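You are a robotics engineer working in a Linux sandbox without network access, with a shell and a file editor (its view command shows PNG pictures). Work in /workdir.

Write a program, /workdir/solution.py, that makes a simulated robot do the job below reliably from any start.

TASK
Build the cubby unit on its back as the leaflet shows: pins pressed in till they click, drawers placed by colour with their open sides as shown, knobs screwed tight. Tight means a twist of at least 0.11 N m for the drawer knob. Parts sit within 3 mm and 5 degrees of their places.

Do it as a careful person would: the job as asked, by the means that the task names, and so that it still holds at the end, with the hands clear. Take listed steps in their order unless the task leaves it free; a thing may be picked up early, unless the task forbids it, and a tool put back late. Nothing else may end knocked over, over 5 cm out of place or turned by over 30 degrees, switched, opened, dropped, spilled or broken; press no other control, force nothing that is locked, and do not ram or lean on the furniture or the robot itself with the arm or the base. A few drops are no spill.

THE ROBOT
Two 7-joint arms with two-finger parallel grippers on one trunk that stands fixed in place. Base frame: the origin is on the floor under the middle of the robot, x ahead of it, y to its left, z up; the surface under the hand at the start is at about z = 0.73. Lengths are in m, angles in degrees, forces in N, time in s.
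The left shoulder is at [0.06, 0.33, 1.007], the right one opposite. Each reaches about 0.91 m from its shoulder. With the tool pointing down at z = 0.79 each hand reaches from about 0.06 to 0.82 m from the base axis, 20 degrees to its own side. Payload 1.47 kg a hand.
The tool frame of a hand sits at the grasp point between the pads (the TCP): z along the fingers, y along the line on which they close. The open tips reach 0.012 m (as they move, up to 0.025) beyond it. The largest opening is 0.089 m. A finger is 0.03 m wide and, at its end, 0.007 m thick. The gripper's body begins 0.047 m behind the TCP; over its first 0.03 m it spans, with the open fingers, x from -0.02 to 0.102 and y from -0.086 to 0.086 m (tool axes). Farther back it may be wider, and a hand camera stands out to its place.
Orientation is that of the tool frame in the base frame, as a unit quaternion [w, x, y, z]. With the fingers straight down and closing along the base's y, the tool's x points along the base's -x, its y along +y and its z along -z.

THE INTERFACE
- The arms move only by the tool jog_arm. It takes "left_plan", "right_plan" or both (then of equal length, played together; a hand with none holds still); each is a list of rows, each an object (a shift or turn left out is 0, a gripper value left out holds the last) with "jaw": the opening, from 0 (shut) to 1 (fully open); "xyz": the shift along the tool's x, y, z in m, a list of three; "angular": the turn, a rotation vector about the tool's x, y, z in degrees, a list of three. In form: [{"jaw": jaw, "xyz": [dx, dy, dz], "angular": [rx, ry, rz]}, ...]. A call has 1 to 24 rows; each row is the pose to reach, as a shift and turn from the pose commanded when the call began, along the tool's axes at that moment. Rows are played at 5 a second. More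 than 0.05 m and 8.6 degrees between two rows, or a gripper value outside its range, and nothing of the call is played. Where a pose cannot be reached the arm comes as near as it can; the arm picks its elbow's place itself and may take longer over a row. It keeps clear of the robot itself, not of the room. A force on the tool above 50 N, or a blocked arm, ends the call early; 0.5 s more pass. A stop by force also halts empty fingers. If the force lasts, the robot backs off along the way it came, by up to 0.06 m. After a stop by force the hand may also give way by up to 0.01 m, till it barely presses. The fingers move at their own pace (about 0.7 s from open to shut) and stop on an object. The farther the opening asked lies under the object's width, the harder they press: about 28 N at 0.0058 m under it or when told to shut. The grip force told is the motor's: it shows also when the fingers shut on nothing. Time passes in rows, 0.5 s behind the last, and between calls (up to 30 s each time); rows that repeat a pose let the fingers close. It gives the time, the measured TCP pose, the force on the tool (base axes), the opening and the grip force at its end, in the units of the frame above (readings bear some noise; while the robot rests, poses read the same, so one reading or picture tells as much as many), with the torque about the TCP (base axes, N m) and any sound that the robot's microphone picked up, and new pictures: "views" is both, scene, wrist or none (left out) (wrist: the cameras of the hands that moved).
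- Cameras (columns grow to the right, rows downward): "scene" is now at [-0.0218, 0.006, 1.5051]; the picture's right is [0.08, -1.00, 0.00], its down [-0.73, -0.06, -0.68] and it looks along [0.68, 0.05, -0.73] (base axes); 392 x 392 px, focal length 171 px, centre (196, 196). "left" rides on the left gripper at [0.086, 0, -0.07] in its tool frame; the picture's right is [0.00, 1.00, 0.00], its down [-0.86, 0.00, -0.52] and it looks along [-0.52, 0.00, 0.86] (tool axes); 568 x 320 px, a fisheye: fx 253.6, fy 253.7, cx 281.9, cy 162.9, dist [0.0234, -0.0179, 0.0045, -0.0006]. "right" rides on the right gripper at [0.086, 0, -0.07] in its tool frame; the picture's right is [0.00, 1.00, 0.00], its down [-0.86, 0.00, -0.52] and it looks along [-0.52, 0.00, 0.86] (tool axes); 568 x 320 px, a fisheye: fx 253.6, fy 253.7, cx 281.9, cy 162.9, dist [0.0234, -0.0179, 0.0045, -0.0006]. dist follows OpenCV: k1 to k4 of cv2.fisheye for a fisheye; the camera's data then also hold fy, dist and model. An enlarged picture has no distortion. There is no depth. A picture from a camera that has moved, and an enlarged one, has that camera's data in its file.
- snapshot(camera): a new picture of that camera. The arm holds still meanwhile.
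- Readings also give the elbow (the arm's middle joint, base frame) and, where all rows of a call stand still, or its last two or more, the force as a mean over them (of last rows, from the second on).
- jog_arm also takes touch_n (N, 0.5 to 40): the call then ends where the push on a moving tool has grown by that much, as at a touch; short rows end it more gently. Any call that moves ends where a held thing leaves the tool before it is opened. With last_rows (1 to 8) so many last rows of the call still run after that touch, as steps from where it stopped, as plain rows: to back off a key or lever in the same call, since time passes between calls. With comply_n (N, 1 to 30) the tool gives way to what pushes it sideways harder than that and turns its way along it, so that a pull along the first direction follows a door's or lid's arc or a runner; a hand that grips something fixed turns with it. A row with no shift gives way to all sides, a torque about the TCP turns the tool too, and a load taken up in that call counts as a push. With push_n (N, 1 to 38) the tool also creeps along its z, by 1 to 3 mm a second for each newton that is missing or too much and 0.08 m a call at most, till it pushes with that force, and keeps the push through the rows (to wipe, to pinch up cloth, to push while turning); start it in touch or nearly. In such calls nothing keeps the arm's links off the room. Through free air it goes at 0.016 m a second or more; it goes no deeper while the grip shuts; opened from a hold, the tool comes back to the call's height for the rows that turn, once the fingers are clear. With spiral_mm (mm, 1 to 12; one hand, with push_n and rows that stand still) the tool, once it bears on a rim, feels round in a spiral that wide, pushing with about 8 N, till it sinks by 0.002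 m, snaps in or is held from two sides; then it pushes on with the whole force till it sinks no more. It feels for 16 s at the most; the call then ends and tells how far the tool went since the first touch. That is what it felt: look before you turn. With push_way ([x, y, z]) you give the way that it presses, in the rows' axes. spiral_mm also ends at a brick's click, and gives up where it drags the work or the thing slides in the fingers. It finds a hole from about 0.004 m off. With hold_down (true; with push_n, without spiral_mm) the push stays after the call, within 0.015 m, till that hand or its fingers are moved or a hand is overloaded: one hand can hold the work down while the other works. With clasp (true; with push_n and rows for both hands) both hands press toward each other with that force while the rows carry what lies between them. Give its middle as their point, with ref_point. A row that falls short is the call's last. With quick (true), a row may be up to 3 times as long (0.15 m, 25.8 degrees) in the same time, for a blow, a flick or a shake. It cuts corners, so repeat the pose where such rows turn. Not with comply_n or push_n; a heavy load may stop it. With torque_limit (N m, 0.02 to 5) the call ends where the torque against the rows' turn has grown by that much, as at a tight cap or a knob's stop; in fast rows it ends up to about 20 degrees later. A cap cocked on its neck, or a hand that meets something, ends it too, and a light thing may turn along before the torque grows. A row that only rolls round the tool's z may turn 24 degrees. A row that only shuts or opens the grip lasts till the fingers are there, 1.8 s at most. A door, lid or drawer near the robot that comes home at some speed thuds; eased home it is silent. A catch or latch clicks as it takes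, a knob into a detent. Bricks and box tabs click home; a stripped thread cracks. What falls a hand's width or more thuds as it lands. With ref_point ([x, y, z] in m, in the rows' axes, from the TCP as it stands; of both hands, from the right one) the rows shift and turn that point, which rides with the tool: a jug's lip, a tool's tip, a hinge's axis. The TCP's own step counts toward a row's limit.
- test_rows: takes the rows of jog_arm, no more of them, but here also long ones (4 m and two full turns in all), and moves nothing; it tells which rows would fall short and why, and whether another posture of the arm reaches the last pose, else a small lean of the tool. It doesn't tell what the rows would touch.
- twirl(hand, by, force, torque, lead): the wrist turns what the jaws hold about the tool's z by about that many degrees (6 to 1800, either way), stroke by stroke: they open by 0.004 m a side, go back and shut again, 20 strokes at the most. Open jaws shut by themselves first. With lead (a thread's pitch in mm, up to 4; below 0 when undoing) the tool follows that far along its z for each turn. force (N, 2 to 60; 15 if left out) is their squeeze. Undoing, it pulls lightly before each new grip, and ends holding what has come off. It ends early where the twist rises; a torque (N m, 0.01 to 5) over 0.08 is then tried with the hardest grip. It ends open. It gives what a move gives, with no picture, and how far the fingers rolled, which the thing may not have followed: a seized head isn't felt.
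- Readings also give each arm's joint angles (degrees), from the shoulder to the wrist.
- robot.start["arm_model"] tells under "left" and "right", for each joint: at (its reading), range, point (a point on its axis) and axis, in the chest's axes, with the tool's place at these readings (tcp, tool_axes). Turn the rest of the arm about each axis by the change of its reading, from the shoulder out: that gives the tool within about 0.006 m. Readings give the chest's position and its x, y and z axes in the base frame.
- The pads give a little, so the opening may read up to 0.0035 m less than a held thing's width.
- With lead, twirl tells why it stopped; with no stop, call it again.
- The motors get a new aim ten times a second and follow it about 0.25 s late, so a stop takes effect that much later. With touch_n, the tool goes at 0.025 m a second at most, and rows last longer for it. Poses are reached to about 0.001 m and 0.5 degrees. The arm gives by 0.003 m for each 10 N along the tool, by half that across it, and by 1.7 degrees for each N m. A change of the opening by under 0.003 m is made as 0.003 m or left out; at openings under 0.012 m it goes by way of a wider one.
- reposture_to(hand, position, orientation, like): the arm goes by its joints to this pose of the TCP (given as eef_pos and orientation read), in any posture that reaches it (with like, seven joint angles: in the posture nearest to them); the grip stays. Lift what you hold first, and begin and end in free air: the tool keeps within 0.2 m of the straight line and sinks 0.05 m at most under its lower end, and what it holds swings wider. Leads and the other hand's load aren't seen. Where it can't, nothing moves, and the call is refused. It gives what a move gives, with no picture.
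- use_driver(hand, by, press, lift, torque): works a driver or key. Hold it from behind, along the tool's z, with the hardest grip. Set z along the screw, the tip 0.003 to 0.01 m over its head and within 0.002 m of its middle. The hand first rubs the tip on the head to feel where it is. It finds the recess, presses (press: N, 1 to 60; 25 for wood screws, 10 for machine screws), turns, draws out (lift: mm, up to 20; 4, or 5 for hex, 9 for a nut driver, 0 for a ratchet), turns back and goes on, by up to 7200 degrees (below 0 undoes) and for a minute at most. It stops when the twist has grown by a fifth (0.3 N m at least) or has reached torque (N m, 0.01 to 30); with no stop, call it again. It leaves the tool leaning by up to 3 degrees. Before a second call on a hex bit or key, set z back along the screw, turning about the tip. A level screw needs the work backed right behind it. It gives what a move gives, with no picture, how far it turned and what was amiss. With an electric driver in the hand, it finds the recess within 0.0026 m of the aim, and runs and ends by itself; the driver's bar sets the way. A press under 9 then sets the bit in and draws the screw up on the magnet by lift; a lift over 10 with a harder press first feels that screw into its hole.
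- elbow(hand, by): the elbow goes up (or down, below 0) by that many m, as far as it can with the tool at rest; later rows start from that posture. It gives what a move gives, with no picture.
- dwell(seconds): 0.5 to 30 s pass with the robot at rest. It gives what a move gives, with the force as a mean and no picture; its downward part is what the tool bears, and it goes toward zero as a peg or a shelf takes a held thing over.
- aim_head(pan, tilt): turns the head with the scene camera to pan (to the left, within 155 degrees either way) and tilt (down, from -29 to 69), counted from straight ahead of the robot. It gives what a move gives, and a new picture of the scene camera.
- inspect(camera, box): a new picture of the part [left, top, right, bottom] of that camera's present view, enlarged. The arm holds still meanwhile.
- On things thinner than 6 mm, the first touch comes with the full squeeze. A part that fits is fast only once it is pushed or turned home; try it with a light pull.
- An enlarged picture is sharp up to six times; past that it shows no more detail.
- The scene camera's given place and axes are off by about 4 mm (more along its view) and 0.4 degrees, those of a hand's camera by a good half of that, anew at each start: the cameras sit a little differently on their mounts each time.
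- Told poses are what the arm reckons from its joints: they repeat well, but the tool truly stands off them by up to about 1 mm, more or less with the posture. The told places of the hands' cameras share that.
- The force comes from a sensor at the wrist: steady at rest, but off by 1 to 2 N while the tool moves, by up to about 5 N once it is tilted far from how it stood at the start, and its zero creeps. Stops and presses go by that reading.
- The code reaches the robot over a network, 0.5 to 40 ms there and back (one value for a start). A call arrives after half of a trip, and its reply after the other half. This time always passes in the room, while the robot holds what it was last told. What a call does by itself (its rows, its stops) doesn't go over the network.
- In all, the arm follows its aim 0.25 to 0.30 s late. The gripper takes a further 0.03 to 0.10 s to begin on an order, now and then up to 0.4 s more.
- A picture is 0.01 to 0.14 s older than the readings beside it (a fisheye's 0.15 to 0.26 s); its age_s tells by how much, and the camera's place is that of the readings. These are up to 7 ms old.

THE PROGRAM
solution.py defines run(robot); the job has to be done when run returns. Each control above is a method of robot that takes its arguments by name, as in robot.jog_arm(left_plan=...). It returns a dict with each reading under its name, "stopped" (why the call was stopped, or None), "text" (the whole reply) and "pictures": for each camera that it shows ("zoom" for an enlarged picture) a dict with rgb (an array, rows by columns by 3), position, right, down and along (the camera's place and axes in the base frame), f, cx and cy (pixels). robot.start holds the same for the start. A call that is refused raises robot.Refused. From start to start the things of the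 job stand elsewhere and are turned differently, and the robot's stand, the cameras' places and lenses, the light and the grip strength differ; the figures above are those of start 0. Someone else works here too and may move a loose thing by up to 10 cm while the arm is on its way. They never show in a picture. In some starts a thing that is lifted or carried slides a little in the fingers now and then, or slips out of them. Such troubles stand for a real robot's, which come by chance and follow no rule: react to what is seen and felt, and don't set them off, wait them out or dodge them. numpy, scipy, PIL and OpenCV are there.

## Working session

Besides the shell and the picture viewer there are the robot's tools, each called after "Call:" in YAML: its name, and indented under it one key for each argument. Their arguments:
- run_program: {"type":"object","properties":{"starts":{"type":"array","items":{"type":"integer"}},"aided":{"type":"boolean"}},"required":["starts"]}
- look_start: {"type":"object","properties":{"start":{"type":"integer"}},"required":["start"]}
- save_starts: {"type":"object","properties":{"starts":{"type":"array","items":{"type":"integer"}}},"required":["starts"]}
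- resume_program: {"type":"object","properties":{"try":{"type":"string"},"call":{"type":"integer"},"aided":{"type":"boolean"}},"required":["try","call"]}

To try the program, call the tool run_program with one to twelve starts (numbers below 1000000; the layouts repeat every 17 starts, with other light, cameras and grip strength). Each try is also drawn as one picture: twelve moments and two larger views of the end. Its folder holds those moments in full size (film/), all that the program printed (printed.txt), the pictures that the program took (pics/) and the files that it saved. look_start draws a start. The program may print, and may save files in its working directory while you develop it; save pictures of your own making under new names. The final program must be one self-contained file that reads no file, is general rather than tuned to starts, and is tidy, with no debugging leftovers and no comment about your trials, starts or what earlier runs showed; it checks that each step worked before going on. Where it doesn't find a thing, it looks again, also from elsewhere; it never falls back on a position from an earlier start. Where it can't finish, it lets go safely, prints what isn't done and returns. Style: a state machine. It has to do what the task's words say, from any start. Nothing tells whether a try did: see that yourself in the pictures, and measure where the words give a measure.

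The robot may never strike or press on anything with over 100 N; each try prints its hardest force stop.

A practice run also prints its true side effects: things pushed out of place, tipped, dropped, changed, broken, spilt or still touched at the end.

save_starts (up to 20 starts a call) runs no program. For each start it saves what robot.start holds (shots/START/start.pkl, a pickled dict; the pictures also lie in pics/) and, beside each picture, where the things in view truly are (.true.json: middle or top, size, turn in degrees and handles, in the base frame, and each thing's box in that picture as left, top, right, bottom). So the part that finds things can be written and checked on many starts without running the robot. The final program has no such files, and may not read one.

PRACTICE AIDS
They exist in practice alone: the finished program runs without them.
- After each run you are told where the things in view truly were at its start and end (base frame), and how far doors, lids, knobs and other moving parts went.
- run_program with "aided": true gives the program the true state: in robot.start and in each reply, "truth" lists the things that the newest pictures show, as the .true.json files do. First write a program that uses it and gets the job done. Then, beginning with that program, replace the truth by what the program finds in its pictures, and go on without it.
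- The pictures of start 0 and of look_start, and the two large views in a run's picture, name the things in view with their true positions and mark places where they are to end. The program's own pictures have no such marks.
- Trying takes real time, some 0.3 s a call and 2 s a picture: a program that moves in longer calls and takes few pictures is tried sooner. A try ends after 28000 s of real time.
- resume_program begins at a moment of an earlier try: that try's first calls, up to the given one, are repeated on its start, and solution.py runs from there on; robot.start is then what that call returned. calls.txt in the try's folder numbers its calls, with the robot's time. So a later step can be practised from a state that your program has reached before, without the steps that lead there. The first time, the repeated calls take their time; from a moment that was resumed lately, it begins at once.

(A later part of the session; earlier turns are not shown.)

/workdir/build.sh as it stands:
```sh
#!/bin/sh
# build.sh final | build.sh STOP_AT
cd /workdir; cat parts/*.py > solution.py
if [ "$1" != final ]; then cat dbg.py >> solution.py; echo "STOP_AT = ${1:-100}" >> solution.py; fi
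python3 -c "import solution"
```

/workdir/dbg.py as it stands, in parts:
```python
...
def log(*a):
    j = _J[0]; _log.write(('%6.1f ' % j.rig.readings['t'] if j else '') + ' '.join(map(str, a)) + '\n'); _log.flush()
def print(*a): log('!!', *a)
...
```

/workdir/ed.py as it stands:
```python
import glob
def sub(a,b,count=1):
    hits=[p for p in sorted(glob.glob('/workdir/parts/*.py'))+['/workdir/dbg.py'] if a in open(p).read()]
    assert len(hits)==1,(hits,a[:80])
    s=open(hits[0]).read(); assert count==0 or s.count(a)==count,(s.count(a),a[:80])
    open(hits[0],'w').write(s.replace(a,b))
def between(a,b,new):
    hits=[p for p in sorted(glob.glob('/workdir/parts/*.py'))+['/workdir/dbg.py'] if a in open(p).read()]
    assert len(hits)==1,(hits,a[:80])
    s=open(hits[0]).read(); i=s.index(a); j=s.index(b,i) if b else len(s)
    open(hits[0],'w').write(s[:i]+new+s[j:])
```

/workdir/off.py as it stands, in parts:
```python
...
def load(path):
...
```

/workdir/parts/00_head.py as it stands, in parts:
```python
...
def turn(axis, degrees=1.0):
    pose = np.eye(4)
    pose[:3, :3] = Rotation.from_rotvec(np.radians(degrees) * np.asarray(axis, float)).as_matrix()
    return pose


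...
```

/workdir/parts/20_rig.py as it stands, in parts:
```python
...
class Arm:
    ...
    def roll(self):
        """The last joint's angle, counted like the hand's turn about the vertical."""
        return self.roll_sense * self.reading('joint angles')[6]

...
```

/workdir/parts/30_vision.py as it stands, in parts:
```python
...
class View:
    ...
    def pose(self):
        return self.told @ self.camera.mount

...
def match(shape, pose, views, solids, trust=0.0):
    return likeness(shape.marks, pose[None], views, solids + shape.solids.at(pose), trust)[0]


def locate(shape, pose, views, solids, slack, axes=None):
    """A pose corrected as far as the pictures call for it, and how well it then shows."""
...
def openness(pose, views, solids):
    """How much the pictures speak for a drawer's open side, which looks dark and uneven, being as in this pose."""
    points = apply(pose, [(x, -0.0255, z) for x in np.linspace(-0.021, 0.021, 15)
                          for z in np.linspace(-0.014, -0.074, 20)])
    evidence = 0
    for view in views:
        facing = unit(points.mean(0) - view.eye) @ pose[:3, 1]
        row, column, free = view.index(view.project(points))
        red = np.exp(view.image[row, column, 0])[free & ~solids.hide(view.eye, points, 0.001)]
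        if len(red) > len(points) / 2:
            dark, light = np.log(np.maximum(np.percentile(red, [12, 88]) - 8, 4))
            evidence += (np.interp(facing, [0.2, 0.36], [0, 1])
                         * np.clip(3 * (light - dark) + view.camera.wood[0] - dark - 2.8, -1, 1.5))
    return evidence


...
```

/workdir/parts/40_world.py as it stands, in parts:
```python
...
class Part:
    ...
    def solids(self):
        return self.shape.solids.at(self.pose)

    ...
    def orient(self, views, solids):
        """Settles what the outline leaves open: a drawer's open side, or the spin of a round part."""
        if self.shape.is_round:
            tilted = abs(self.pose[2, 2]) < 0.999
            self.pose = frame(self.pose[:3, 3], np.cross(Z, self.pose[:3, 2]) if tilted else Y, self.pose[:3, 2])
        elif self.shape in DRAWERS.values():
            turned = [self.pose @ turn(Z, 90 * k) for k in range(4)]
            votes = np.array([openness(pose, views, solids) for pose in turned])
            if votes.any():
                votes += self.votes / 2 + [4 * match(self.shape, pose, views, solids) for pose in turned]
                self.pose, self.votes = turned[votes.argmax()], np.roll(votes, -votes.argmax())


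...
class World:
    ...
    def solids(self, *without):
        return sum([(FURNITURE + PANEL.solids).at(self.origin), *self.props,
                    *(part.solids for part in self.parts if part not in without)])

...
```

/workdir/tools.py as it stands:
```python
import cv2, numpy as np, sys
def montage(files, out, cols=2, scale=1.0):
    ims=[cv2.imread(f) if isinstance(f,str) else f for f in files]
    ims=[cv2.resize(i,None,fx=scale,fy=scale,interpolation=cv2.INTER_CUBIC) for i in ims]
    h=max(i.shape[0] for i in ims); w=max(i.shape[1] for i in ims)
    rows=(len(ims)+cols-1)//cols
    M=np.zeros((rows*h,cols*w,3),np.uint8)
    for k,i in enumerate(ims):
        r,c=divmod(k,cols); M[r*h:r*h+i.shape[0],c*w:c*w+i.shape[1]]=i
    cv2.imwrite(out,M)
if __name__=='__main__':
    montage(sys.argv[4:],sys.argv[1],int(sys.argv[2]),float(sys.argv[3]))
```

Call:
run_program:
  starts: [18,19,21,25]
  aided: true

```text
start 18: the program ran to its end; ended at 1460 s after 718 calls; force stops 0; side effects: none; picture: runs/018_start18/film.png
truly, at the start (base frame, m): side panel middle [0.39, 0.22, 0.781], turned 0.0 degrees; side panel middle [0.45, 0.22, 0.781], turned 0.0 degrees; shelf board middle [0.51, 0.25, 0.777], turned -90.0 degrees; shelf board middle [0.57, 0.25, 0.777], turned -90.0 degrees; shelf board middle [0.63, 0.25, 0.777], turned -90.0 degrees; divider middle [0.38, 0.045, 0.781], turned 0.0 degrees; divider middle [0.38, -0.05, 0.781], turned 0.0 degrees; divider middle [0.38, -0.145, 0.781], turned 0.0 degrees; small red drawer middle [0.657, -0.341, 0.786], turned -72.0 degrees; small yellow drawer middle [0.53, -0.355, 0.786], turned -95.0 degrees; small blue drawer middle [0.62, -0.265, 0.786], turned -100.0 degrees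; small green drawer middle [0.536, -0.246, 0.786], turned -109.0 degrees; drawer knob middle [0.414, -0.243, 0.753], turned -16.0 degrees; locking pin middle [0.36, -0.233, 0.763], turned 78.0 degrees; drawer knob middle [0.409, -0.307, 0.753], turned -5.0 degrees; locking pin middle [0.314, -0.279, 0.766], turned 24.0 degrees
truly, at the end (base frame, m): side panel middle [0.54, -0.149, 0.785], turned -90.0 degrees; side panel middle [0.541, 0.051, 0.785], turned 90.0 degrees; shelf board middle [0.605, -0.049, 0.789], turned 90.0 degrees; shelf board middle [0.54, -0.049, 0.789], turned 90.0 degrees; shelf board middle [0.477, -0.049, 0.789], turned -90.0 degrees; divider middle [0.573, -0.016, 0.785], turned 90.0 degrees; divider middle [0.508, -0.082, 0.785], turned -90.0 degrees; divider middle [0.573, -0.083, 0.785], turned -90.0 degrees; small red drawer middle [0.573, 0.017, 0.798], turned -89.0 degrees; small yellow drawer middle [0.573, -0.05, 0.798], turned -91.0 degrees; small blue drawer middle [0.572, -0.116, 0.798], turned -89.0 degrees; small green drawer middle [0.509, -0.115, 0.798], turned -90.0 degrees; drawer knob middle [0.573, -0.05, 0.845], turned 43.0 degrees; locking pin middle [0.476, -0.149, 0.812], turned 168.0 degrees; drawer knob middle [0.573, 0.017, 0.845], turned 56.0 degrees; locking pin middle [0.605, 0.051, 0.812], turned -156.0 degrees
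done 20 troubles 0

start 19: the program ran to its end; ended at 1495 s after 662 calls; force stops 0; side effects: none; picture: runs/018_start19/film.png
truly, at the start (base frame, m): side panel middle [0.44, 0.27, 0.781], turned 0.0 degrees; side panel middle [0.5, 0.27, 0.781], turned 0.0 degrees; shelf board middle [0.56, 0.3, 0.777], turned -90.0 degrees; shelf board middle [0.62, 0.3, 0.777], turned -90.0 degrees; shelf board middle [0.68, 0.3, 0.777], turned -90.0 degrees; divider middle [0.43, 0.095, 0.781], turned 0.0 degrees; divider middle [0.43, 0.0, 0.781], turned 0.0 degrees; divider middle [0.43, -0.095, 0.781], turned 0.0 degrees; small red drawer middle [0.712, -0.313, 0.786], turned -153.0 degrees; small yellow drawer middle [0.623, -0.355, 0.786], turned -95.0 degrees; small blue drawer middle [0.682, -0.203, 0.786], turned 171.0 degrees; small green drawer middle [0.594, -0.248, 0.786], turned 83.0 degrees; drawer knob middle [0.495, -0.195, 0.753], turned -90.0 degrees; locking pin middle [0.418, -0.159, 0.766], turned -5.0 degrees; drawer knob middle [0.495, -0.251, 0.753], turned -90.0 degrees; locking pin middle [0.455, -0.25, 0.766], turned 37.0 degrees
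truly, at the end (base frame, m): side panel middle [0.59, -0.099, 0.785], turned 90.0 degrees; side panel middle [0.59, 0.101, 0.785], turned 90.0 degrees; shelf board middle [0.654, 0.001, 0.789], turned 90.0 degrees; shelf board middle [0.59, 0.001, 0.789], turned -90.0 degrees; shelf board middle [0.526, 0.001, 0.789], turned -90.0 degrees; divider middle [0.558, -0.032, 0.785], turned 90.0 degrees; divider middle [0.622, -0.033, 0.785], turned -90.0 degrees; divider middle [0.622, 0.034, 0.785], turned 90.0 degrees; small red drawer middle [0.623, 0.068, 0.798], turned -89.0 degrees; small yellow drawer middle [0.622, 0.001, 0.798], turned -89.0 degrees; small blue drawer middle [0.622, -0.066, 0.798], turned -90.0 degrees; small green drawer middle [0.558, -0.065, 0.798], turned -89.0 degrees; drawer knob middle [0.623, 0.068, 0.845], turned -88.0 degrees; locking pin middle [0.526, 0.101, 0.812], turned -5.0 degrees; drawer knob middle [0.622, 0.001, 0.845], turned -88.0 degrees; locking pin middle [0.526, -0.099, 0.812], turned 37.0 degrees
done 20 troubles 0

start 21: the program ran to its end; ended at 1475 s after 698 calls; force stops 0; side effects: none; picture: runs/018_start21/film.png
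truly, at the start (base frame, m): side panel middle [0.39, 0.27, 0.781], turned 0.0 degrees; side panel middle [0.45, 0.27, 0.781], turned 0.0 degrees; shelf board middle [0.51, 0.3, 0.777], turned -90.0 degrees; shelf board middle [0.57, 0.3, 0.777], turned -90.0 degrees; shelf board middle [0.63, 0.3, 0.777], turned -90.0 degrees; divider middle [0.38, 0.095, 0.781], turned 0.0 degrees; divider middle [0.38, 0.0, 0.781], turned 0.0 degrees; divider middle [0.38, -0.095, 0.781], turned 0.0 degrees; small red drawer middle [0.612, -0.342, 0.786], turned -13.0 degrees; small yellow drawer middle [0.53, -0.305, 0.786], turned -95.0 degrees; small blue drawer middle [0.601, -0.199, 0.786], turned 20.0 degrees; small green drawer middle [0.506, -0.2, 0.786], turned 110.0 degrees; drawer knob middle [0.417, -0.203, 0.753], turned 107.0 degrees; locking pin middle [0.305, -0.226, 0.754], turned -83.0 degrees; drawer knob middle [0.445, -0.251, 0.753], turned -90.0 degrees; locking pin middle [0.339, -0.248, 0.766], turned 178.0 degrees
truly, at the end (base frame, m): side panel middle [0.54, -0.099, 0.785], turned 90.0 degrees; side panel middle [0.54, 0.101, 0.785], turned 90.0 degrees; shelf board middle [0.476, 0.001, 0.789], turned 90.0 degrees; shelf board middle [0.539, 0.001, 0.789], turned -90.0 degrees; shelf board middle [0.604, 0.001, 0.789], turned -90.0 degrees; divider middle [0.507, -0.032, 0.785], turned 90.0 degrees; divider middle [0.572, 0.034, 0.785], turned 89.0 degrees; divider middle [0.572, -0.033, 0.785], turned -91.0 degrees; small red drawer middle [0.571, 0.067, 0.798], turned -91.0 degrees; small yellow drawer middle [0.571, 0.001, 0.798], turned -90.0 degrees; small blue drawer middle [0.572, -0.066, 0.798], turned -89.0 degrees; small green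 drawer middle [0.508, -0.066, 0.798], turned -90.0 degrees; drawer knob middle [0.571, 0.067, 0.845], turned 165.0 degrees; locking pin middle [0.604, 0.101, 0.812], turned 7.0 degrees; drawer knob middle [0.508, -0.066, 0.845], turned -90.0 degrees; locking pin middle [0.604, -0.099, 0.812], turned 177.0 degrees
done 20 troubles 1

start 25: the program ran to its end; ended at 1585 s after 746 calls; force stops 0; side effects: none; picture: runs/018_start25/film.png
truly, at the start (base frame, m): side panel middle [0.34, 0.32, 0.781], turned 0.0 degrees; side panel middle [0.4, 0.32, 0.781], turned 0.0 degrees; shelf board middle [0.46, 0.35, 0.777], turned -90.0 degrees; shelf board middle [0.52, 0.35, 0.777], turned -90.0 degrees; shelf board middle [0.58, 0.35, 0.777], turned -90.0 degrees; divider middle [0.33, 0.145, 0.781], turned 0.0 degrees; divider middle [0.33, 0.05, 0.781], turned 0.0 degrees; divider middle [0.33, -0.045, 0.781], turned 0.0 degrees; small red drawer middle [0.699, -0.239, 0.756], turned 132.0 degrees; small yellow drawer middle [0.538, -0.304, 0.786], turned 65.0 degrees; small blue drawer middle [0.57, -0.165, 0.786], turned -100.0 degrees; small green drawer middle [0.491, -0.123, 0.786], turned 35.0 degrees; drawer knob middle [0.392, -0.127, 0.753], turned -4.0 degrees; locking pin middle [0.345, -0.122, 0.766], turned 92.0 degrees; drawer knob middle [0.445, -0.196, 0.753], turned -21.0 degrees; locking pin middle [0.283, -0.176, 0.766], turned 119.0 degrees
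truly, at the end (base frame, m): side panel middle [0.491, 0.151, 0.785], turned 90.0 degrees; side panel middle [0.49, -0.049, 0.785], turned -90.0 degrees; shelf board middle [0.426, 0.051, 0.789], turned 90.0 degrees; shelf board middle [0.555, 0.051, 0.789], turned -90.0 degrees; shelf board middle [0.49, 0.051, 0.789], turned -90.0 degrees; divider middle [0.458, 0.017, 0.785], turned 90.0 degrees; divider middle [0.523, 0.084, 0.785], turned 90.0 degrees; divider middle [0.523, 0.017, 0.785], turned -90.0 degrees; small red drawer middle [0.523, 0.117, 0.798], turned 90.0 degrees; small yellow drawer middle [0.522, 0.05, 0.798], turned -91.0 degrees; small blue drawer middle [0.523, -0.017, 0.798], turned -89.0 degrees; small green drawer middle [0.458, -0.016, 0.798], turned -89.0 degrees; drawer knob middle [0.523, 0.117, 0.845], turned 86.0 degrees; locking pin middle [0.554, -0.049, 0.812], turned 91.0 degrees; drawer knob middle [0.522, 0.05, 0.845], turned 10.0 degrees; locking pin middle [0.555, 0.151, 0.812], turned -61.0 degrees
done 20 troubles 1
```

```bash
cd /workdir; awk '/STEP 15/{p=1} /STEP 16/{p=0} p' runs/018_start25/log.txt | cut -c1-190; grep -h "red drawer" runs/018_start25/log.txt | head -1; grep -hE -B6 -A3 '!! [A-Z]*:' runs/018_start21/log.txt | cut -c1-190; grep -hE "twirl" runs/018_start18/log.txt | cut -c1-190 | tail -8; cat runs/018_start18/printed.txt | head
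```

```text
 746.3 STEP 15 red drawer right [ 242.2 -298.8    3. ] y139 t89.9 lean 0 roll -25 g [ 36.6   0.  -74. ] w50 SET_DOWN 15.6 cpu 2.2
 746.3 PICK #544
 759.0   confirm red drawer [121] True 0.46>0.60 d [-0.7 -1.4 -0. ] rot 0.2 [ 241.5 -300.2    3. ] y139 t89.9 ERR[-4.   0.6  0.5] ty132.0 tt90 [0.0, -3.81, -0.38, -0.46]
 766.9   leg SET_DOWN [  80. -260.   15.] y61 t90.0 15.6
 766.9 SET_DOWN #556
 769.7   confirm red drawer [122, 123] True 0.54>0.56 d [0.2 0.5 1.3] rot 1.8 [  80.2 -259.2   45.6] y98 t88.1 ERR[0.7 1.7 0.1] ty-54.0 tt90 [0.0, -1.19, -0.19, -0.36]
 772.9    #562 jog_arm {'touch_n': 4} stopped in row 7 (right hand): touch [] tcp [  80.4 -186.4   51.1] w50.2
 775.0 STEP 15 red drawer right [  80.2 -258.8   15. ] y139 t89.9 lean 60 roll 101 g [27.3  0.  10.1] w50 FIT 3.0 cpu 2.1
 775.0 PICK #564
 780.0    #566 reposture_to {'like': [19.699983649013184, 0.0, 0.0, 110.0, 0.0, 70.0, 109.86167767857373]}  [] tcp [  80.4 -189.9  140.5] w64.2 [19.6, 18.1, 0.4, 106.1, 2.0, 55.3, 108.9]
 786.7   confirm red drawer [124] True 0.65>0.66 d [ 0.4 -0.2 -0. ] rot 0.1 [  80.6 -259.1   15. ] y139 t89.9 ERR[0.5 1.6 0.7] ty85.0 tt90 [0.0, -2.44, -0.09, -1.0]
 794.4   leg FIT [ 32.   66.7 102. ] y-90 t0.0 3.0
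 794.4 FIT #576
 805.6   align [0.2 0.5] -0.02 aside [-1.8  0.7 -0.8] eye [-227.  328.  320.]
 805.6   confirm red drawer [125, 126] True 0.33>0.48 d [0.2 0.8 1.9] rot 0.6 [ 31.2  67.3 181. ] y-90 t0.3 ERR[ 0.2  0.9 -0.3] ty90.0 tt0 [0.0, -2.15, -0.03, -1.68]
 813.4   align [0.6 1. ] -0.03 aside [-0.8  1.1 -1. ] eye [-226.  328.  320.]
 813.4   confirm red drawer [127, 128] True 0.51>0.56 d [ 0.4 -0.9 -0.2] rot 0.4 [32.4 65.8 79.8] y-90 t0.4 ERR[-0.3  3.4  0.4] ty90.0 tt0 [0.0, -2.15, -0.03, -1.68]
  94.7   update [15, 16, 17, 18] [-130. -290.   20.] y-0 t0.0 cpu 15 missing {'side panel': 2, 'shelf board': 3, 'divider': 3, 'blue drawer': 1, 'red drawer': 1}
 688.3 PICK #500
 694.8   confirm red drawer [110] True 0.47>0.56 d [-1.6  0.3  0. ] rot 0.0 [  69.1 -341.9   67.6] y-104 t0.1 ERR[-1.5  1.9  0.5] ty-13.0 tt0 [0.0, -0.33, -1.15, -0.68]
 702.8   leg FIT [ 32.   66.6 102. ] y-90 t0.0 2.1
 702.8 FIT #511
 709.7   align [-0.3 -0. ] -0.11 aside [-2.2  0.1 -0.5] eye [-96. 288. 259.]
 709.7   confirm red drawer [111, 112] True 0.26>0.30 d [-1.4 -0.3  0.7] rot 3.0 [ 31.3  66.9 180.4] y-0 t3.0 ERR[-1.2  0.6 -0.5] ty0.0 tt0 [0.0, -1.34, -0.98, -0.84]
 709.7 !! FIT: the red drawer is held otherwise than planned
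 709.7 RECOVER #517
 711.0   leg FIT [32.  66.7 88. ] y-90 t0.0 1.7
 711.0 FIT #518
1134.6    #651 twirl {'by': 360, 'lead': 1.0}  [] tcp [ 32.1   0.9 116.2] w35.3
1181.9    #655 twirl {'by': 720, 'lead': 1.0, 'torque': 0.16}  [] tcp [ 32.3   0.3 109.6] w35.3
1229.3    #659 twirl {'by': 720, 'lead': 1.0, 'torque': 0.16}  [] tcp [ 30.4  -0.3 110.1] w35.3
1262.8    #663 twirl {'by': 720, 'lead': 1.0, 'torque': 0.16} the twist at the wrist rose to the torque asked for [] tcp [ 32.3  -0.2 112.2] w35.3
1308.0    #687 twirl {'by': 360, 'lead': 1.0}  [] tcp [ 30.1  69.  123.8] w35.6
1355.8    #691 twirl {'by': 720, 'lead': 1.0, 'torque': 0.16}  [] tcp [ 31.4  66.4 109.3] w35.3
1403.2    #695 twirl {'by': 720, 'lead': 1.0, 'torque': 0.16}  [] tcp [ 31.4  65.9 109.7] w35.3
1436.6    #699 twirl {'by': 720, 'lead': 1.0, 'torque': 0.16} the twist at the wrist rose to the torque asked for [] tcp [ 32.5  66.1 111.4] w35.3
done 20 troubles 0
```

View /workdir/runs/018_start18/film.png

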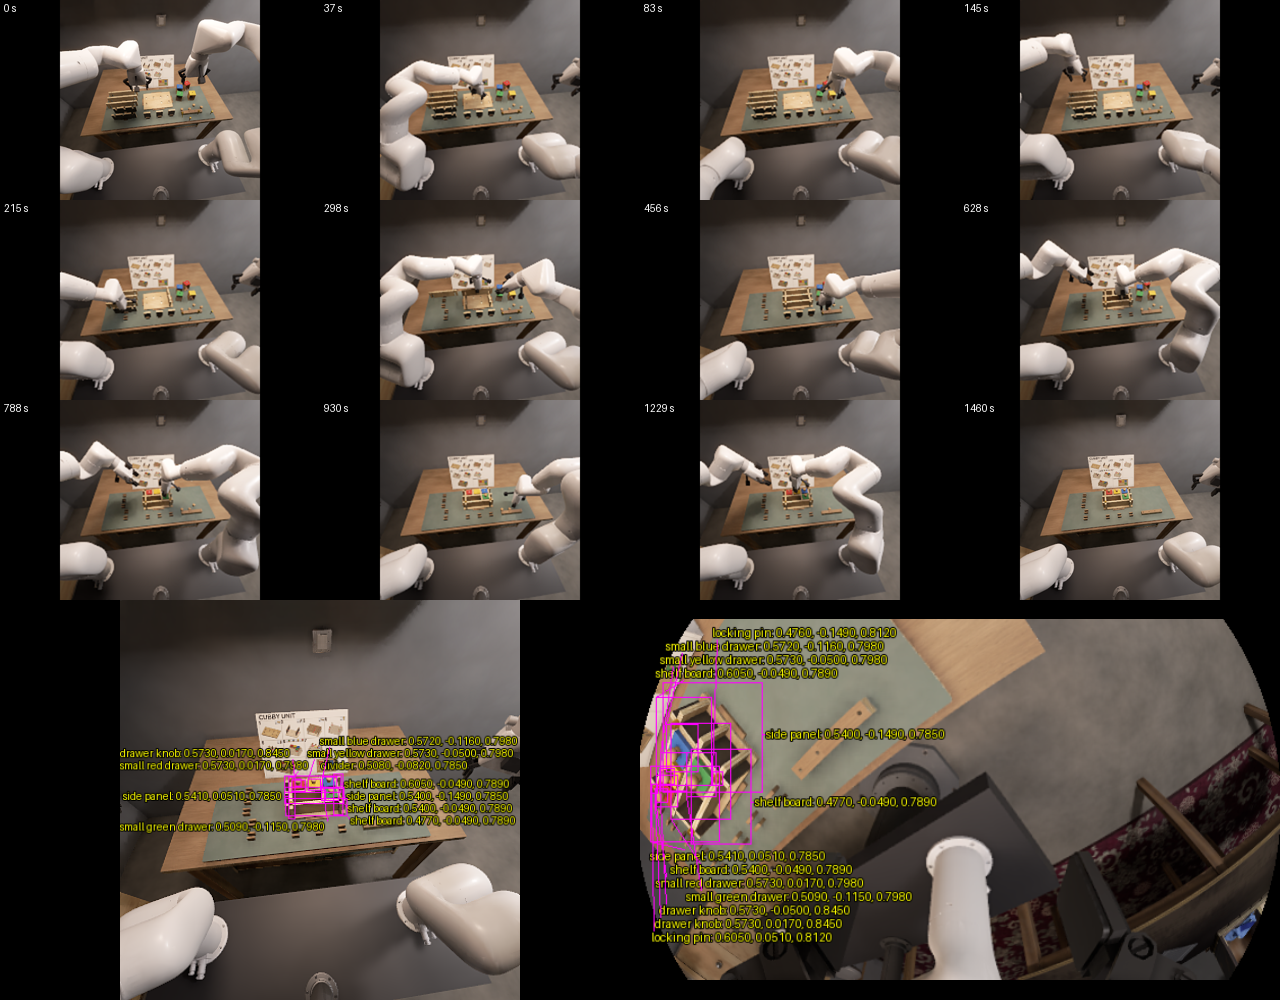

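```bash
cd /workdir; cat > t19.py <<'E'
from off import *
L=[]
for a in sys.argv[1:]:
    w,views,d=load('runs/%s.pkl'%a); part=w.parts[d['part']]; sol=w.solids(part)
    part.pose=locate(part.shape,part.pose,views,sol,part.slack,d['axes'])[0]
    print(a,[[round(openness(part.pose@turn(Z,90*k),[v],sol),2) for k in range(4)] for v in views])
    for v in views: L.append(cv2.resize(v.rgb[...,::-1],(380,380)))
from tools import montage
montage(L,'tmp/a.png',5)
E
python3 t19.py 018_start25/c121 018_start25/c122 018_start25/c125
```

```text
018_start25/c121 [[0.0, -1.0, 0.0, 0.0]]
018_start25/c122 [[0.0, 1.09, 0.0, 0.0], [0, 0, 0, 0]]
018_start25/c125 [[0.0, -0.62, 0.0, 0.0], [-0.14, 0.0, 0.0, -1.0]]
```

View /workdir/tmp/a.png

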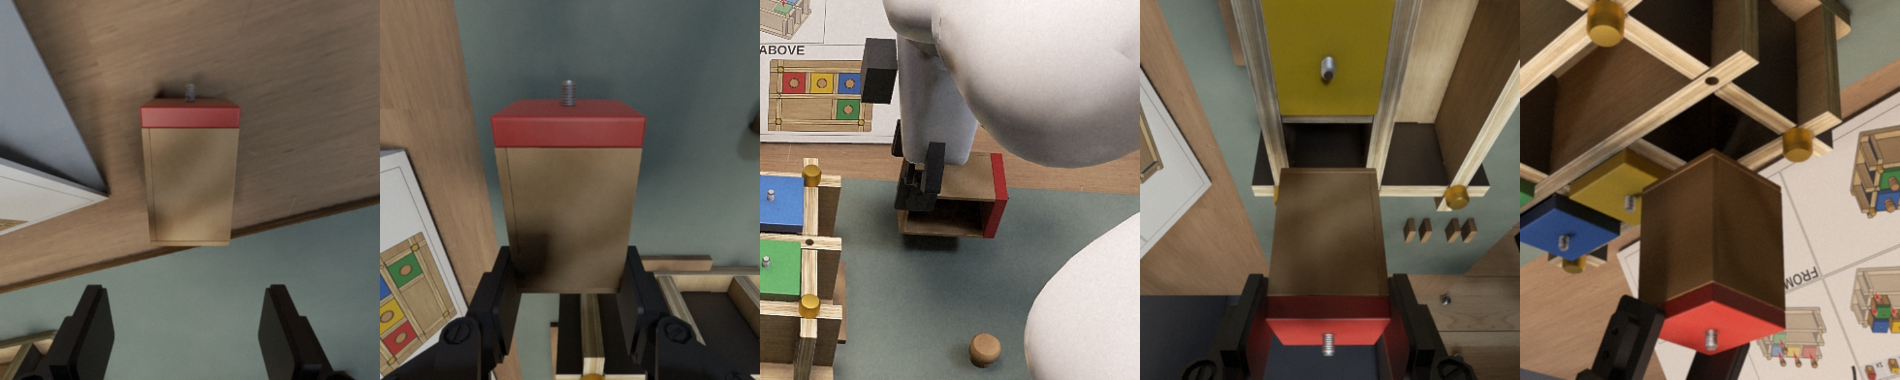

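```bash
cd /workdir; OMP_NUM_THREADS=1 timeout 400 python3 t14.py 018 2>&1 | tail -3; cat > t16.py <<'E'
import pickle,numpy as np,cv2,sys
np.set_printoptions(precision=2,suppress=True,linewidth=200)
R=pickle.load(open('tmp/faces_017.pkl','rb'))+pickle.load(open('tmp/faces_018.pkl','rb'))
XS=np.arange(-28,28.1,1); ZS=np.arange(10,80.1,2)
inner=(abs(XS)<=21)[None]&((ZS>=14)&(ZS<=74))[:,None]
F=[]
for f in R:
    m=f['shown']&inner
    if m.sum()<.5*inner.sum() or f['facing']<.28: continue
    red=np.log(np.maximum(np.exp(f['im'][...,0])-8,4))[m]
    lo,md,hi=np.percentile(red,[12,50,88])
    F.append((f['open'],f['facing'],hi-lo,f['wood'][0]-lo,'/c' in f['path'] and f['dist']>.2 and f['name']!='scene', '/c' in f['path']))
F=np.array(F)
for nm,sel in (('watch',F[:,4]>0),('own',(F[:,5]>0)&(F[:,4]==0)),('survey',F[:,5]==0)):
  for o in (1,0):
    G=F[sel&(F[:,0]==o)]
    if len(G): print(nm,o,len(G),'contrast',np.percentile(G[:,2],[0,5,50,95,100]),'dark',np.percentile(G[:,3],[0,5,50,95,100]),'sum',np.percentile(3*G[:,2]+G[:,3],[0,5,50,95,100]),'facing',np.percentile(G[:,1],[0,50]))
E
python3 t16.py
```

```text
223 58
watch 1 88 contrast [0.71 0.88 1.18 1.52 1.67] dark [1.87 1.98 3.12 3.23 3.26] sum [4.15 4.67 6.68 7.47 8.  ] facing [0.29 0.71]
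watch 0 126 contrast [0.13 0.17 0.2  0.33 0.48] dark [0.33 0.7  1.07 1.28 1.47] sum [0.98 1.3  1.71 2.1  2.66] facing [0.28 0.36]
own 1 2 contrast [2.57 2.57 2.64 2.71 2.72] dark [3.12 3.12 3.2  3.27 3.28] sum [10.98 10.99 11.13 11.27 11.28] facing [0.42 0.42]
own 0 89 contrast [0.11 0.12 0.22 0.24 0.43] dark [0.26 0.56 0.99 1.12 1.13] sum [0.75 0.94 1.67 1.81 2.18] facing [0.33 0.41]
survey 1 214 contrast [0.22 0.62 2.1  2.54 2.79] dark [0.46 1.17 2.76 3.38 3.63] sum [ 1.13  3.03  9.1  10.91 11.92] facing [0.28 0.5 ]
survey 0 523 contrast [0.09 0.18 0.24 0.47 1.66] dark [0.26 0.39 0.8  1.28 1.98] sum [0.79 1.   1.55 2.73 6.6 ] facing [0.28 0.45]
```

```bash
cd /workdir; cat > e1.py <<'E'
from ed import *
sub('''            evidence += (np.interp(facing, [0.2, 0.36], [0, 1])
                         * np.clip(3 * (light - dark) + view.camera.wood[0] - dark - 2.8, -1, 1.5))''','''            evidence += (np.interp(facing, [0.18, 0.3], [0, 1.5])
                         * np.clip(3 * (light - dark) + view.camera.wood[0] - dark - 3.4, -1, 1))''')
sub('''                votes += self.votes / 2 + [4 * match(self.shape, pose, views, solids) for pose in turned]
                self.pose, self.votes = turned[votes.argmax()], np.roll(votes, -votes.argmax())''','''                votes += [4 * match(self.shape, pose, views, solids) for pose in turned] + 0.8 * np.tanh(self.votes / 2)
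                self.pose, self.votes = turned[votes.argmax()], np.roll(votes - votes.max(), -votes.argmax())''')
E
python3 e1.py; python3 t19.py 018_start25/c125 018_start21/c111; ./build.sh 17
```

```text
018_start25/c125 [[0.0, -1.5, 0.0, 0.0], [-1.11, 0.0, 0.0, -1.5]]
018_start21/c111 [[0.0, 0.0, -1.5, 0.0], [-1.5, 0.0, 0.0, -1.5]]
```

Call:
run_program:
  starts: [20,23,26,27,28,29]
  aided: true

```text
start 20: the program ran to its end; ended at 22 s after 23 calls; force stops 0; side effects: none; picture: runs/019_start20/film.png
truly, at the start (base frame, m): side panel middle [0.44, 0.22, 0.781], turned 0.0 degrees; side panel middle [0.5, 0.22, 0.781], turned 0.0 degrees; shelf board middle [0.56, 0.25, 0.777], turned -90.0 degrees; shelf board middle [0.62, 0.25, 0.777], turned -90.0 degrees; shelf board middle [0.68, 0.25, 0.777], turned -90.0 degrees; divider middle [0.43, 0.045, 0.781], turned 0.0 degrees; divider middle [0.43, -0.05, 0.781], turned 0.0 degrees; divider middle [0.43, -0.145, 0.781], turned 0.0 degrees; small red drawer middle [0.694, -0.385, 0.786], turned 94.0 degrees; small yellow drawer middle [0.58, -0.355, 0.786], turned -95.0 degrees; small blue drawer middle [0.653, -0.261, 0.786], turned -21.0 degrees; small green drawer middle [0.551, -0.269, 0.786], turned -172.0 degrees; drawer knob middle [0.495, -0.245, 0.753], turned -90.0 degrees; locking pin middle [0.385, -0.165, 0.766], turned 123.0 degrees; drawer knob middle [0.473, -0.302, 0.753], turned 162.0 degrees; locking pin middle [0.396, -0.309, 0.766], turned -47.0 degrees
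truly, at the end (base frame, m): side panel middle [0.44, 0.22, 0.781], turned 0.0 degrees; side panel middle [0.5, 0.22, 0.781], turned 0.0 degrees; shelf board middle [0.56, 0.25, 0.777], turned -90.0 degrees; shelf board middle [0.62, 0.25, 0.777], turned -90.0 degrees; shelf board middle [0.68, 0.25, 0.777], turned -90.0 degrees; divider middle [0.43, 0.045, 0.781], turned 0.0 degrees; divider middle [0.43, -0.05, 0.781], turned 0.0 degrees; divider middle [0.43, -0.145, 0.781], turned 0.0 degrees; small red drawer middle [0.694, -0.385, 0.786], turned 94.0 degrees; small yellow drawer middle [0.58, -0.355, 0.786], turned -95.0 degrees; small blue drawer middle [0.653, -0.261, 0.786], turned -21.0 degrees; small green drawer middle [0.551, -0.269, 0.786], turned -172.0 degrees; drawer knob middle [0.495, -0.245, 0.753], turned -90.0 degrees; locking pin middle [0.385, -0.165, 0.766], turned 123.0 degrees; drawer knob middle [0.473, -0.302, 0.753], turned 162.0 degrees; locking pin middle [0.396, -0.309, 0.766], turned -47.0 degrees
done 0 troubles 6

start 23: the program ran to its end; ended at 893 s after 568 calls; force stops 0; side effects: none; picture: runs/019_start23/film.png
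truly, at the start (base frame, m): side panel middle [0.34, 0.17, 0.781], turned 0.0 degrees; side panel middle [0.4, 0.17, 0.781], turned 0.0 degrees; shelf board middle [0.46, 0.2, 0.777], turned -90.0 degrees; shelf board middle [0.52, 0.2, 0.777], turned -90.0 degrees; shelf board middle [0.58, 0.2, 0.777], turned -90.0 degrees; divider middle [0.33, -0.005, 0.781], turned 0.0 degrees; divider middle [0.33, -0.1, 0.781], turned 0.0 degrees; divider middle [0.33, -0.195, 0.781], turned 0.0 degrees; small red drawer middle [0.607, -0.401, 0.786], turned -56.0 degrees; small yellow drawer middle [0.48, -0.405, 0.786], turned -95.0 degrees; small blue drawer middle [0.57, -0.315, 0.786], turned -100.0 degrees; small green drawer middle [0.499, -0.305, 0.786], turned 83.0 degrees; drawer knob middle [0.42, -0.271, 0.753], turned -26.0 degrees; locking pin middle [0.294, -0.245, 0.766], turned -58.0 degrees; drawer knob middle [0.421, -0.373, 0.753], turned 2.0 degrees; locking pin middle [0.281, -0.365, 0.766], turned -91.0 degrees
truly, at the end (base frame, m): side panel middle [0.491, -0.2, 0.785], turned -90.0 degrees; side panel middle [0.491, 0.001, 0.785], turned 90.0 degrees; shelf board middle [0.555, -0.099, 0.789], turned -90.0 degrees; shelf board middle [0.427, -0.099, 0.789], turned 90.0 degrees; shelf board middle [0.491, -0.099, 0.789], turned 90.0 degrees; divider middle [0.523, -0.066, 0.785], turned 90.0 degrees; divider middle [0.459, -0.132, 0.785], turned -91.0 degrees; divider middle [0.523, -0.133, 0.785], turned -90.0 degrees; small red drawer middle [0.523, -0.033, 0.798], turned -91.0 degrees; small yellow drawer middle [0.523, -0.1, 0.798], turned -90.0 degrees; small blue drawer middle [0.523, -0.167, 0.798], turned -90.0 degrees; small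 green drawer middle [0.459, -0.166, 0.798], turned -90.0 degrees; drawer knob middle [0.42, -0.271, 0.753], turned -26.0 degrees; locking pin middle [0.555, 0.001, 0.812], turned -59.0 degrees; drawer knob middle [0.421, -0.373, 0.753], turned 2.0 degrees; locking pin middle [0.427, 0.001, 0.812], turned -1.0 degrees
done 17 troubles 0

start 26: the program ran to its end; ended at 883 s after 557 calls; force stops 0; side effects: none; picture: runs/019_start26/film.png
truly, at the start (base frame, m): side panel middle [0.34, 0.17, 0.781], turned 0.0 degrees; side panel middle [0.4, 0.17, 0.781], turned 0.0 degrees; shelf board middle [0.46, 0.2, 0.777], turned -90.0 degrees; shelf board middle [0.52, 0.2, 0.777], turned -90.0 degrees; shelf board middle [0.58, 0.2, 0.777], turned -90.0 degrees; divider middle [0.33, -0.005, 0.781], turned 0.0 degrees; divider middle [0.33, -0.1, 0.781], turned 0.0 degrees; divider middle [0.33, -0.195, 0.781], turned 0.0 degrees; small red drawer middle [0.584, -0.435, 0.786], turned 150.0 degrees; small yellow drawer middle [0.479, -0.477, 0.786], turned -66.0 degrees; small blue drawer middle [0.57, -0.315, 0.786], turned -100.0 degrees; small green drawer middle [0.48, -0.315, 0.786], turned -82.0 degrees; drawer knob middle [0.395, -0.295, 0.753], turned -90.0 degrees; locking pin middle [0.302, -0.265, 0.766], turned -56.0 degrees; drawer knob middle [0.395, -0.351, 0.753], turned -90.0 degrees; locking pin middle [0.271, -0.353, 0.766], turned 10.0 degrees
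truly, at the end (base frame, m): side panel middle [0.49, -0.2, 0.785], turned -90.0 degrees; side panel middle [0.49, 0.001, 0.785], turned 90.0 degrees; shelf board middle [0.554, -0.099, 0.789], turned 90.0 degrees; shelf board middle [0.491, -0.099, 0.789], turned -90.0 degrees; shelf board middle [0.426, -0.1, 0.789], turned 90.0 degrees; divider middle [0.522, -0.066, 0.785], turned 90.0 degrees; divider middle [0.458, -0.132, 0.785], turned -90.0 degrees; divider middle [0.523, -0.132, 0.785], turned -90.0 degrees; small red drawer middle [0.522, -0.032, 0.798], turned -90.0 degrees; small yellow drawer middle [0.523, -0.099, 0.798], turned -90.0 degrees; small blue drawer middle [0.522, -0.165, 0.798], turned -90.0 degrees; small green drawer middle [0.458, -0.166, 0.798], turned -90.0 degrees; drawer knob middle [0.395, -0.295, 0.753], turned -90.0 degrees; locking pin middle [0.426, 0.001, 0.812], turned 95.0 degrees; drawer knob middle [0.395, -0.351, 0.753], turned -90.0 degrees; locking pin middle [0.554, -0.199, 0.812], turned -110.0 degrees
done 17 troubles 1

start 27: the program ran to its end; ended at 947 s after 585 calls; force stops 0; side effects: none; picture: runs/019_start27/film.png
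truly, at the start (base frame, m): side panel middle [0.44, 0.22, 0.781], turned 0.0 degrees; side panel middle [0.5, 0.22, 0.781], turned 0.0 degrees; shelf board middle [0.56, 0.25, 0.777], turned -90.0 degrees; shelf board middle [0.62, 0.25, 0.777], turned -90.0 degrees; shelf board middle [0.68, 0.25, 0.777], turned -90.0 degrees; divider middle [0.43, 0.045, 0.781], turned 0.0 degrees; divider middle [0.43, -0.05, 0.781], turned 0.0 degrees; divider middle [0.43, -0.145, 0.781], turned 0.0 degrees; small red drawer middle [0.677, -0.384, 0.786], turned 18.0 degrees; small yellow drawer middle [0.562, -0.394, 0.786], turned 83.0 degrees; small blue drawer middle [0.706, -0.232, 0.786], turned 16.0 degrees; small green drawer middle [0.549, -0.257, 0.786], turned 177.0 degrees; drawer knob middle [0.469, -0.163, 0.753], turned -62.0 degrees; locking pin middle [0.399, -0.153, 0.766], turned -155.0 degrees; drawer knob middle [0.47, -0.32, 0.753], turned -93.0 degrees; locking pin middle [0.408, -0.287, 0.766], turned 24.0 degrees
truly, at the end (base frame, m): side panel middle [0.59, -0.15, 0.785], turned -90.0 degrees; side panel middle [0.591, 0.051, 0.785], turned 90.0 degrees; shelf board middle [0.655, -0.049, 0.789], turned -90.0 degrees; shelf board middle [0.526, -0.049, 0.789], turned -90.0 degrees; shelf board middle [0.591, -0.049, 0.789], turned -90.0 degrees; divider middle [0.559, -0.082, 0.785], turned -90.0 degrees; divider middle [0.623, -0.016, 0.785], turned -90.0 degrees; divider middle [0.623, -0.082, 0.785], turned -90.0 degrees; small red drawer middle [0.623, 0.017, 0.798], turned -90.0 degrees; small yellow drawer middle [0.623, -0.048, 0.798], turned -90.0 degrees; small blue drawer middle [0.624, -0.116, 0.798], turned -90.0 degrees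; small green drawer middle [0.558, -0.116, 0.798], turned -88.0 degrees; drawer knob middle [0.469, -0.163, 0.753], turned -62.0 degrees; locking pin middle [0.527, 0.051, 0.812], turned -65.0 degrees; drawer knob middle [0.47, -0.32, 0.753], turned -93.0 degrees; locking pin middle [0.526, -0.149, 0.812], turned 24.0 degrees
done 17 troubles 0

start 28: the program ran to its end; ended at 994 s after 621 calls; force stops 0; side effects: none; picture: runs/019_start28/film.png
truly, at the start (base frame, m): side panel middle [0.44, 0.27, 0.781], turned 0.0 degrees; side panel middle [0.5, 0.27, 0.781], turned 0.0 degrees; shelf board middle [0.56, 0.3, 0.777], turned -90.0 degrees; shelf board middle [0.62, 0.3, 0.777], turned -90.0 degrees; shelf board middle [0.68, 0.3, 0.777], turned -90.0 degrees; divider middle [0.43, 0.095, 0.781], turned 0.0 degrees; divider middle [0.43, 0.0, 0.781], turned 0.0 degrees; divider middle [0.43, -0.095, 0.781], turned 0.0 degrees; small red drawer middle [0.799, -0.304, 0.756], turned -123.0 degrees; small yellow drawer middle [0.567, -0.305, 0.786], turned 106.0 degrees; small blue drawer middle [0.634, -0.172, 0.786], turned -70.0 degrees; small green drawer middle [0.553, -0.218, 0.786], turned -106.0 degrees; drawer knob middle [0.495, -0.195, 0.753], turned -90.0 degrees; locking pin middle [0.457, -0.183, 0.766], turned -157.0 degrees; drawer knob middle [0.495, -0.251, 0.753], turned -90.0 degrees; locking pin middle [0.43, -0.243, 0.77], turned -90.0 degrees
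truly, at the end (base frame, m): side panel middle [0.591, -0.099, 0.785], turned 90.0 degrees; side panel middle [0.591, 0.101, 0.785], turned 90.0 degrees; shelf board middle [0.591, 0.001, 0.789], turned -90.0 degrees; shelf board middle [0.655, 0.001, 0.789], turned 90.0 degrees; shelf board middle [0.526, 0.001, 0.789], turned 90.0 degrees; divider middle [0.558, -0.032, 0.785], turned 89.0 degrees; divider middle [0.623, -0.033, 0.785], turned -90.0 degrees; divider middle [0.623, 0.034, 0.785], turned 90.0 degrees; small red drawer middle [0.622, 0.067, 0.798], turned -90.0 degrees; small yellow drawer middle [0.622, 0.0, 0.798], turned -90.0 degrees; small blue drawer middle [0.623, -0.067, 0.798], turned -90.0 degrees; small green drawer middle [0.559, -0.066, 0.798], turned -90.0 degrees; drawer knob middle [0.559, -0.066, 0.845], turned -90.0 degrees; locking pin middle [0.527, -0.099, 0.812], turned -156.0 degrees; drawer knob middle [0.495, -0.251, 0.753], turned -90.0 degrees; locking pin middle [0.655, -0.099, 0.812], turned -90.0 degrees
done 17 troubles 4

start 29: the program ran to its end; ended at 966 s after 616 calls; force stops 0; side effects: none; picture: runs/019_start29/film.png
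truly, at the start (base frame, m): side panel middle [0.39, 0.22, 0.781], turned 0.0 degrees; side panel middle [0.45, 0.22, 0.781], turned 0.0 degrees; shelf board middle [0.51, 0.25, 0.777], turned -90.0 degrees; shelf board middle [0.57, 0.25, 0.777], turned -90.0 degrees; shelf board middle [0.63, 0.25, 0.777], turned -90.0 degrees; divider middle [0.38, 0.045, 0.781], turned 0.0 degrees; divider middle [0.38, -0.05, 0.781], turned 0.0 degrees; divider middle [0.38, -0.145, 0.781], turned 0.0 degrees; small red drawer middle [0.603, -0.363, 0.786], turned -178.0 degrees; small yellow drawer middle [0.53, -0.355, 0.786], turned -95.0 degrees; small blue drawer middle [0.619, -0.214, 0.786], turned 2.0 degrees; small green drawer middle [0.536, -0.244, 0.786], turned -146.0 degrees; drawer knob middle [0.445, -0.245, 0.753], turned -90.0 degrees; locking pin middle [0.428, -0.175, 0.766], turned 177.0 degrees; drawer knob middle [0.459, -0.283, 0.753], turned 83.0 degrees; locking pin middle [0.344, -0.303, 0.766], turned -121.0 degrees
truly, at the end (base frame, m): side panel middle [0.541, 0.051, 0.785], turned 90.0 degrees; side panel middle [0.541, -0.149, 0.785], turned 90.0 degrees; shelf board middle [0.605, -0.049, 0.789], turned -90.0 degrees; shelf board middle [0.541, -0.049, 0.789], turned 90.0 degrees; shelf board middle [0.476, -0.049, 0.789], turned -90.0 degrees; divider middle [0.573, -0.083, 0.785], turned -90.0 degrees; divider middle [0.509, -0.082, 0.785], turned -90.0 degrees; divider middle [0.573, -0.016, 0.785], turned -90.0 degrees; small red drawer middle [0.573, 0.018, 0.798], turned -90.0 degrees; small yellow drawer middle [0.573, -0.049, 0.798], turned -90.0 degrees; small blue drawer middle [0.574, -0.115, 0.798], turned -90.0 degrees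; small green drawer middle [0.509, -0.115, 0.798], turned -89.0 degrees; drawer knob middle [0.445, -0.245, 0.753], turned -90.0 degrees; locking pin middle [0.605, -0.149, 0.812], turned 172.0 degrees; drawer knob middle [0.459, -0.283, 0.753], turned 83.0 degrees; locking pin middle [0.477, 0.051, 0.812], turned -121.0 degrees
done 17 troubles 2
```

```bash
cd /workdir; cat runs/019_start20/log.txt | cut -c1-150 | head -12; for s in 26 28 29; do echo == $s; grep -E -B5 -A6 '!! [A-Z_]*:' runs/019_start$s/log.txt | grep -v align | sed -e "s/jog_arm {'touch_n'/T/" | cut -c1-165; done
```

```text
   0.0 FIND_KIT #0
  12.6 READ_LEAFLET #7
  12.6 !! READ_LEAFLET: the leaflet cannot be read
  12.6 RECOVER #8
  12.6 FIND_KIT #8
  14.4 READ_LEAFLET #10
  14.4 !! READ_LEAFLET: the leaflet cannot be read
  14.4 RECOVER #11
  14.4 FIND_KIT #11
  16.5 READ_LEAFLET #13
  16.5 !! READ_LEAFLET: the leaflet cannot be read
  16.5 RECOVER #14
== 26
   0.0 FIND_KIT #0
  14.2 READ_LEAFLET #7
  14.2 !! READ_LEAFLET: the leaflet cannot be read
  14.2 RECOVER #8
  14.2 FIND_KIT #8
  16.2 READ_LEAFLET #10
  16.2 CALIBRATE #11
  80.3 [489.1 -99.7 754. ] ['green', 'blue', 'yellow', 'red']
  80.3 SURVEY #58
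== 28
 682.0 PICK #510
 692.0   confirm red drawer [112] True 0.45>0.53 d [-0.7 -0.  -0. ] rot 0.1 [ 243.7 -303.4    2.4] y91 t90.0 ERR[-1.2  0.3  0.4] ty-123.0 tt90 [0.0, -0.82, -2.55, -0
 700.2   leg SET_DOWN [-160.   220.    13.1] y180 t90.0 19.2
 700.2 SET_DOWN #521
 707.2   confirm red drawer [113, 114] True 0.42>0.42 d [0.9 0.8 0. ] rot 0.2 [-157.9  221.3   42.9] y-0 t89.6 ERR[ 1.2 -1.4 -0.4] ty160.0 tt90 [0.0, -0.78, -0.59, -
 707.2 !! SET_DOWN: the red drawer is held otherwise than planned
 707.2 RECOVER #526
 711.1   leg SET_DOWN [  20.  -280.    12.9] y180 t90.0 15.8
 711.1 SET_DOWN #527
 720.8   confirm red drawer [115, 116] True 0.47>0.63 d [ 1.   1.3 -1.3] rot 0.3 [  21.3 -278.    42.1] y68 t90.2 ERR[ 0.1  1.6 -1.7] ty15.0 tt90 [0.0, -1.64, -1.97,
 720.8 !! SET_DOWN: the red drawer is held otherwise than planned
 720.8 RECOVER #532
 724.6   leg SET_DOWN [-160.   220.    14.6] y90 t90.0 17.0
 724.6 SET_DOWN #533
 734.4   confirm red drawer [117, 118] True 0.43>0.40 d [0.1 1.7 2.2] rot 1.8 [-158.8  221.5   46.4] y-0 t88.1 ERR[ 0.4 -1.4 -1. ] ty157.0 tt90 [0.0, -0.31, -1.1, -2
 734.4 !! SET_DOWN: the red drawer is held otherwise than planned
 734.4 RECOVER #538
 738.2   leg SET_DOWN [  20.  -280.    12.9] y180 t90.0 15.8
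 738.2 SET_DOWN #539
 747.9   confirm red drawer [119, 120] True 0.45>0.61 d [ 0.9  1.6 -0.6] rot 0.7 [  20.7 -278.6   42.5] y103 t90.5 ERR[ 0.6  2.  -1.1] ty76.0 tt92 [0.0, -1.93, -2.15
 747.9 !! SET_DOWN: the red drawer is held otherwise than planned
 747.9 RECOVER #544
 751.8   leg SET_DOWN [-160.   220.    14.6] y90 t90.0 17.0
 751.8 SET_DOWN #545
 761.5   confirm red drawer [121, 122] True 0.40>0.51 d [1.4 1.5 0.5] rot 0.8 [-158.7  222.4   46.1] y92 t89.0 ERR[ 0.5 -0.4 -0.7] ty-104.0 tt91 [0.0, -0.85, -1.97, 
 764.9    #552 T: 4} stopped in row 7 (right hand): touch [] tcp [-159.1  143.3   48.9] w50.4
 767.0 STEP 15 red drawer left [-158.2  220.4   14.6] y104 t90.0 lean 60 roll -108 g [-27.3   0.   10.1] w50 FIT 4.0 cpu 2.1
== 29
 260.4   confirm shelf board [48, 49] True 0.57>0.57 d [ 0.1 -0.   0.2] rot 0.0 [64.1 -0.  70.2] y90 t0.0 ERR[0.2 1.  0.2] ty-90.0 tt0
 260.4 STEP 3 shelf board left [ 30.5 300.3  58. ] y90 t0.0 lean 0 roll -81 g [  0.    0.  -15.1] w12 FIT 0.0 cpu 0.1
 260.4 PICK #187
 267.1   confirm shelf board [50] True 0.66>0.68 d [-0.2 -0.7  0. ] rot 0.0 [ 30.3 299.6  58. ] y90 t0.0 ERR[ 0.2  0.5 -0.1] ty-90.0 tt0
 274.4    #198 jog_arm {} stopped in row 3 (left hand): the held thing left the tool [] tcp [ 29.6 299.3 128.9] w0.0
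 274.4 !! PICK: the left hand did not get there: stopped in row 3 (left hand): the held thing left the tool; the commanded pose is now the measured one
 274.4 RECOVER #198
 276.5 SURVEY #200
 288.5   update [51, 52, 53, 54] [ 30.  299.4  20. ] y-0 t0.0 cpu 1 missing {}
 288.5     + shelf board 0.60 [ 30.2 300.4  58. ] y-90 t0.0 ERR[ 0.2  1.3 -0. ] ty-90.0 tt0
 288.5 STEP 3 shelf board left [ 30.2 300.4  58. ] y-90 t0.0 lean 0 roll 99 g [  0.    0.  -15.1] w12 FIT 0.0 cpu 0.1
 288.5 PICK #212
--
 703.9   confirm yellow drawer [119, 120] True 0.58>0.60 d [-0.3 -0.6 -0.3] rot 0.2 [31.7 -0.6 79.7] y-90 t0.2 ERR[0.2 1.6 0.3] ty-90.0 tt0 [0.0, -2.29, -3.52, -3.62
 703.9 STEP 15 red drawer right [  59.9 -314.4   67.8] y-179 t0.0 lean 0 roll -85 g [0.  0.  8.7] w53 FIT 1.6 cpu 0.2
 703.9 PICK #532
 711.4   confirm red drawer [121] True 0.70>0.70 d [-0.1  0.   0. ] rot 0.0 [  59.8 -314.3   67.8] y-179 t0.0 ERR[0.6 0.9 0.4] ty-178.0 tt0 [0.0, -1.8, -2.0, -1.84]
 719.6    #543 jog_arm {} stopped in row 1 (right hand): the held thing left the tool [] tcp [  60.6 -314.2  102.2] w0.0
 719.6 !! PICK: the right hand did not get there: stopped in row 1 (right hand): the held thing left the tool; the commanded pose is now the measured one
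 719.6 RECOVER #543
 721.8 SURVEY #545
 739.1   update [122, 123, 124, 125] [  60.8 -314.3   19.9] y-0 t0.0 cpu 1 missing {}
 739.1     + red drawer 0.61 [  60.2 -313.2   68.1] y-179 t0.0 ERR[-0.   1.1  0.7] ty-179.0 tt0
 739.1 STEP 15 red drawer right [  60.2 -313.2   68.1] y-179 t0.0 lean 0 roll -86 g [0.  0.  8.7] w53 FIT 1.6 cpu 0.1
 739.1 PICK #558
```

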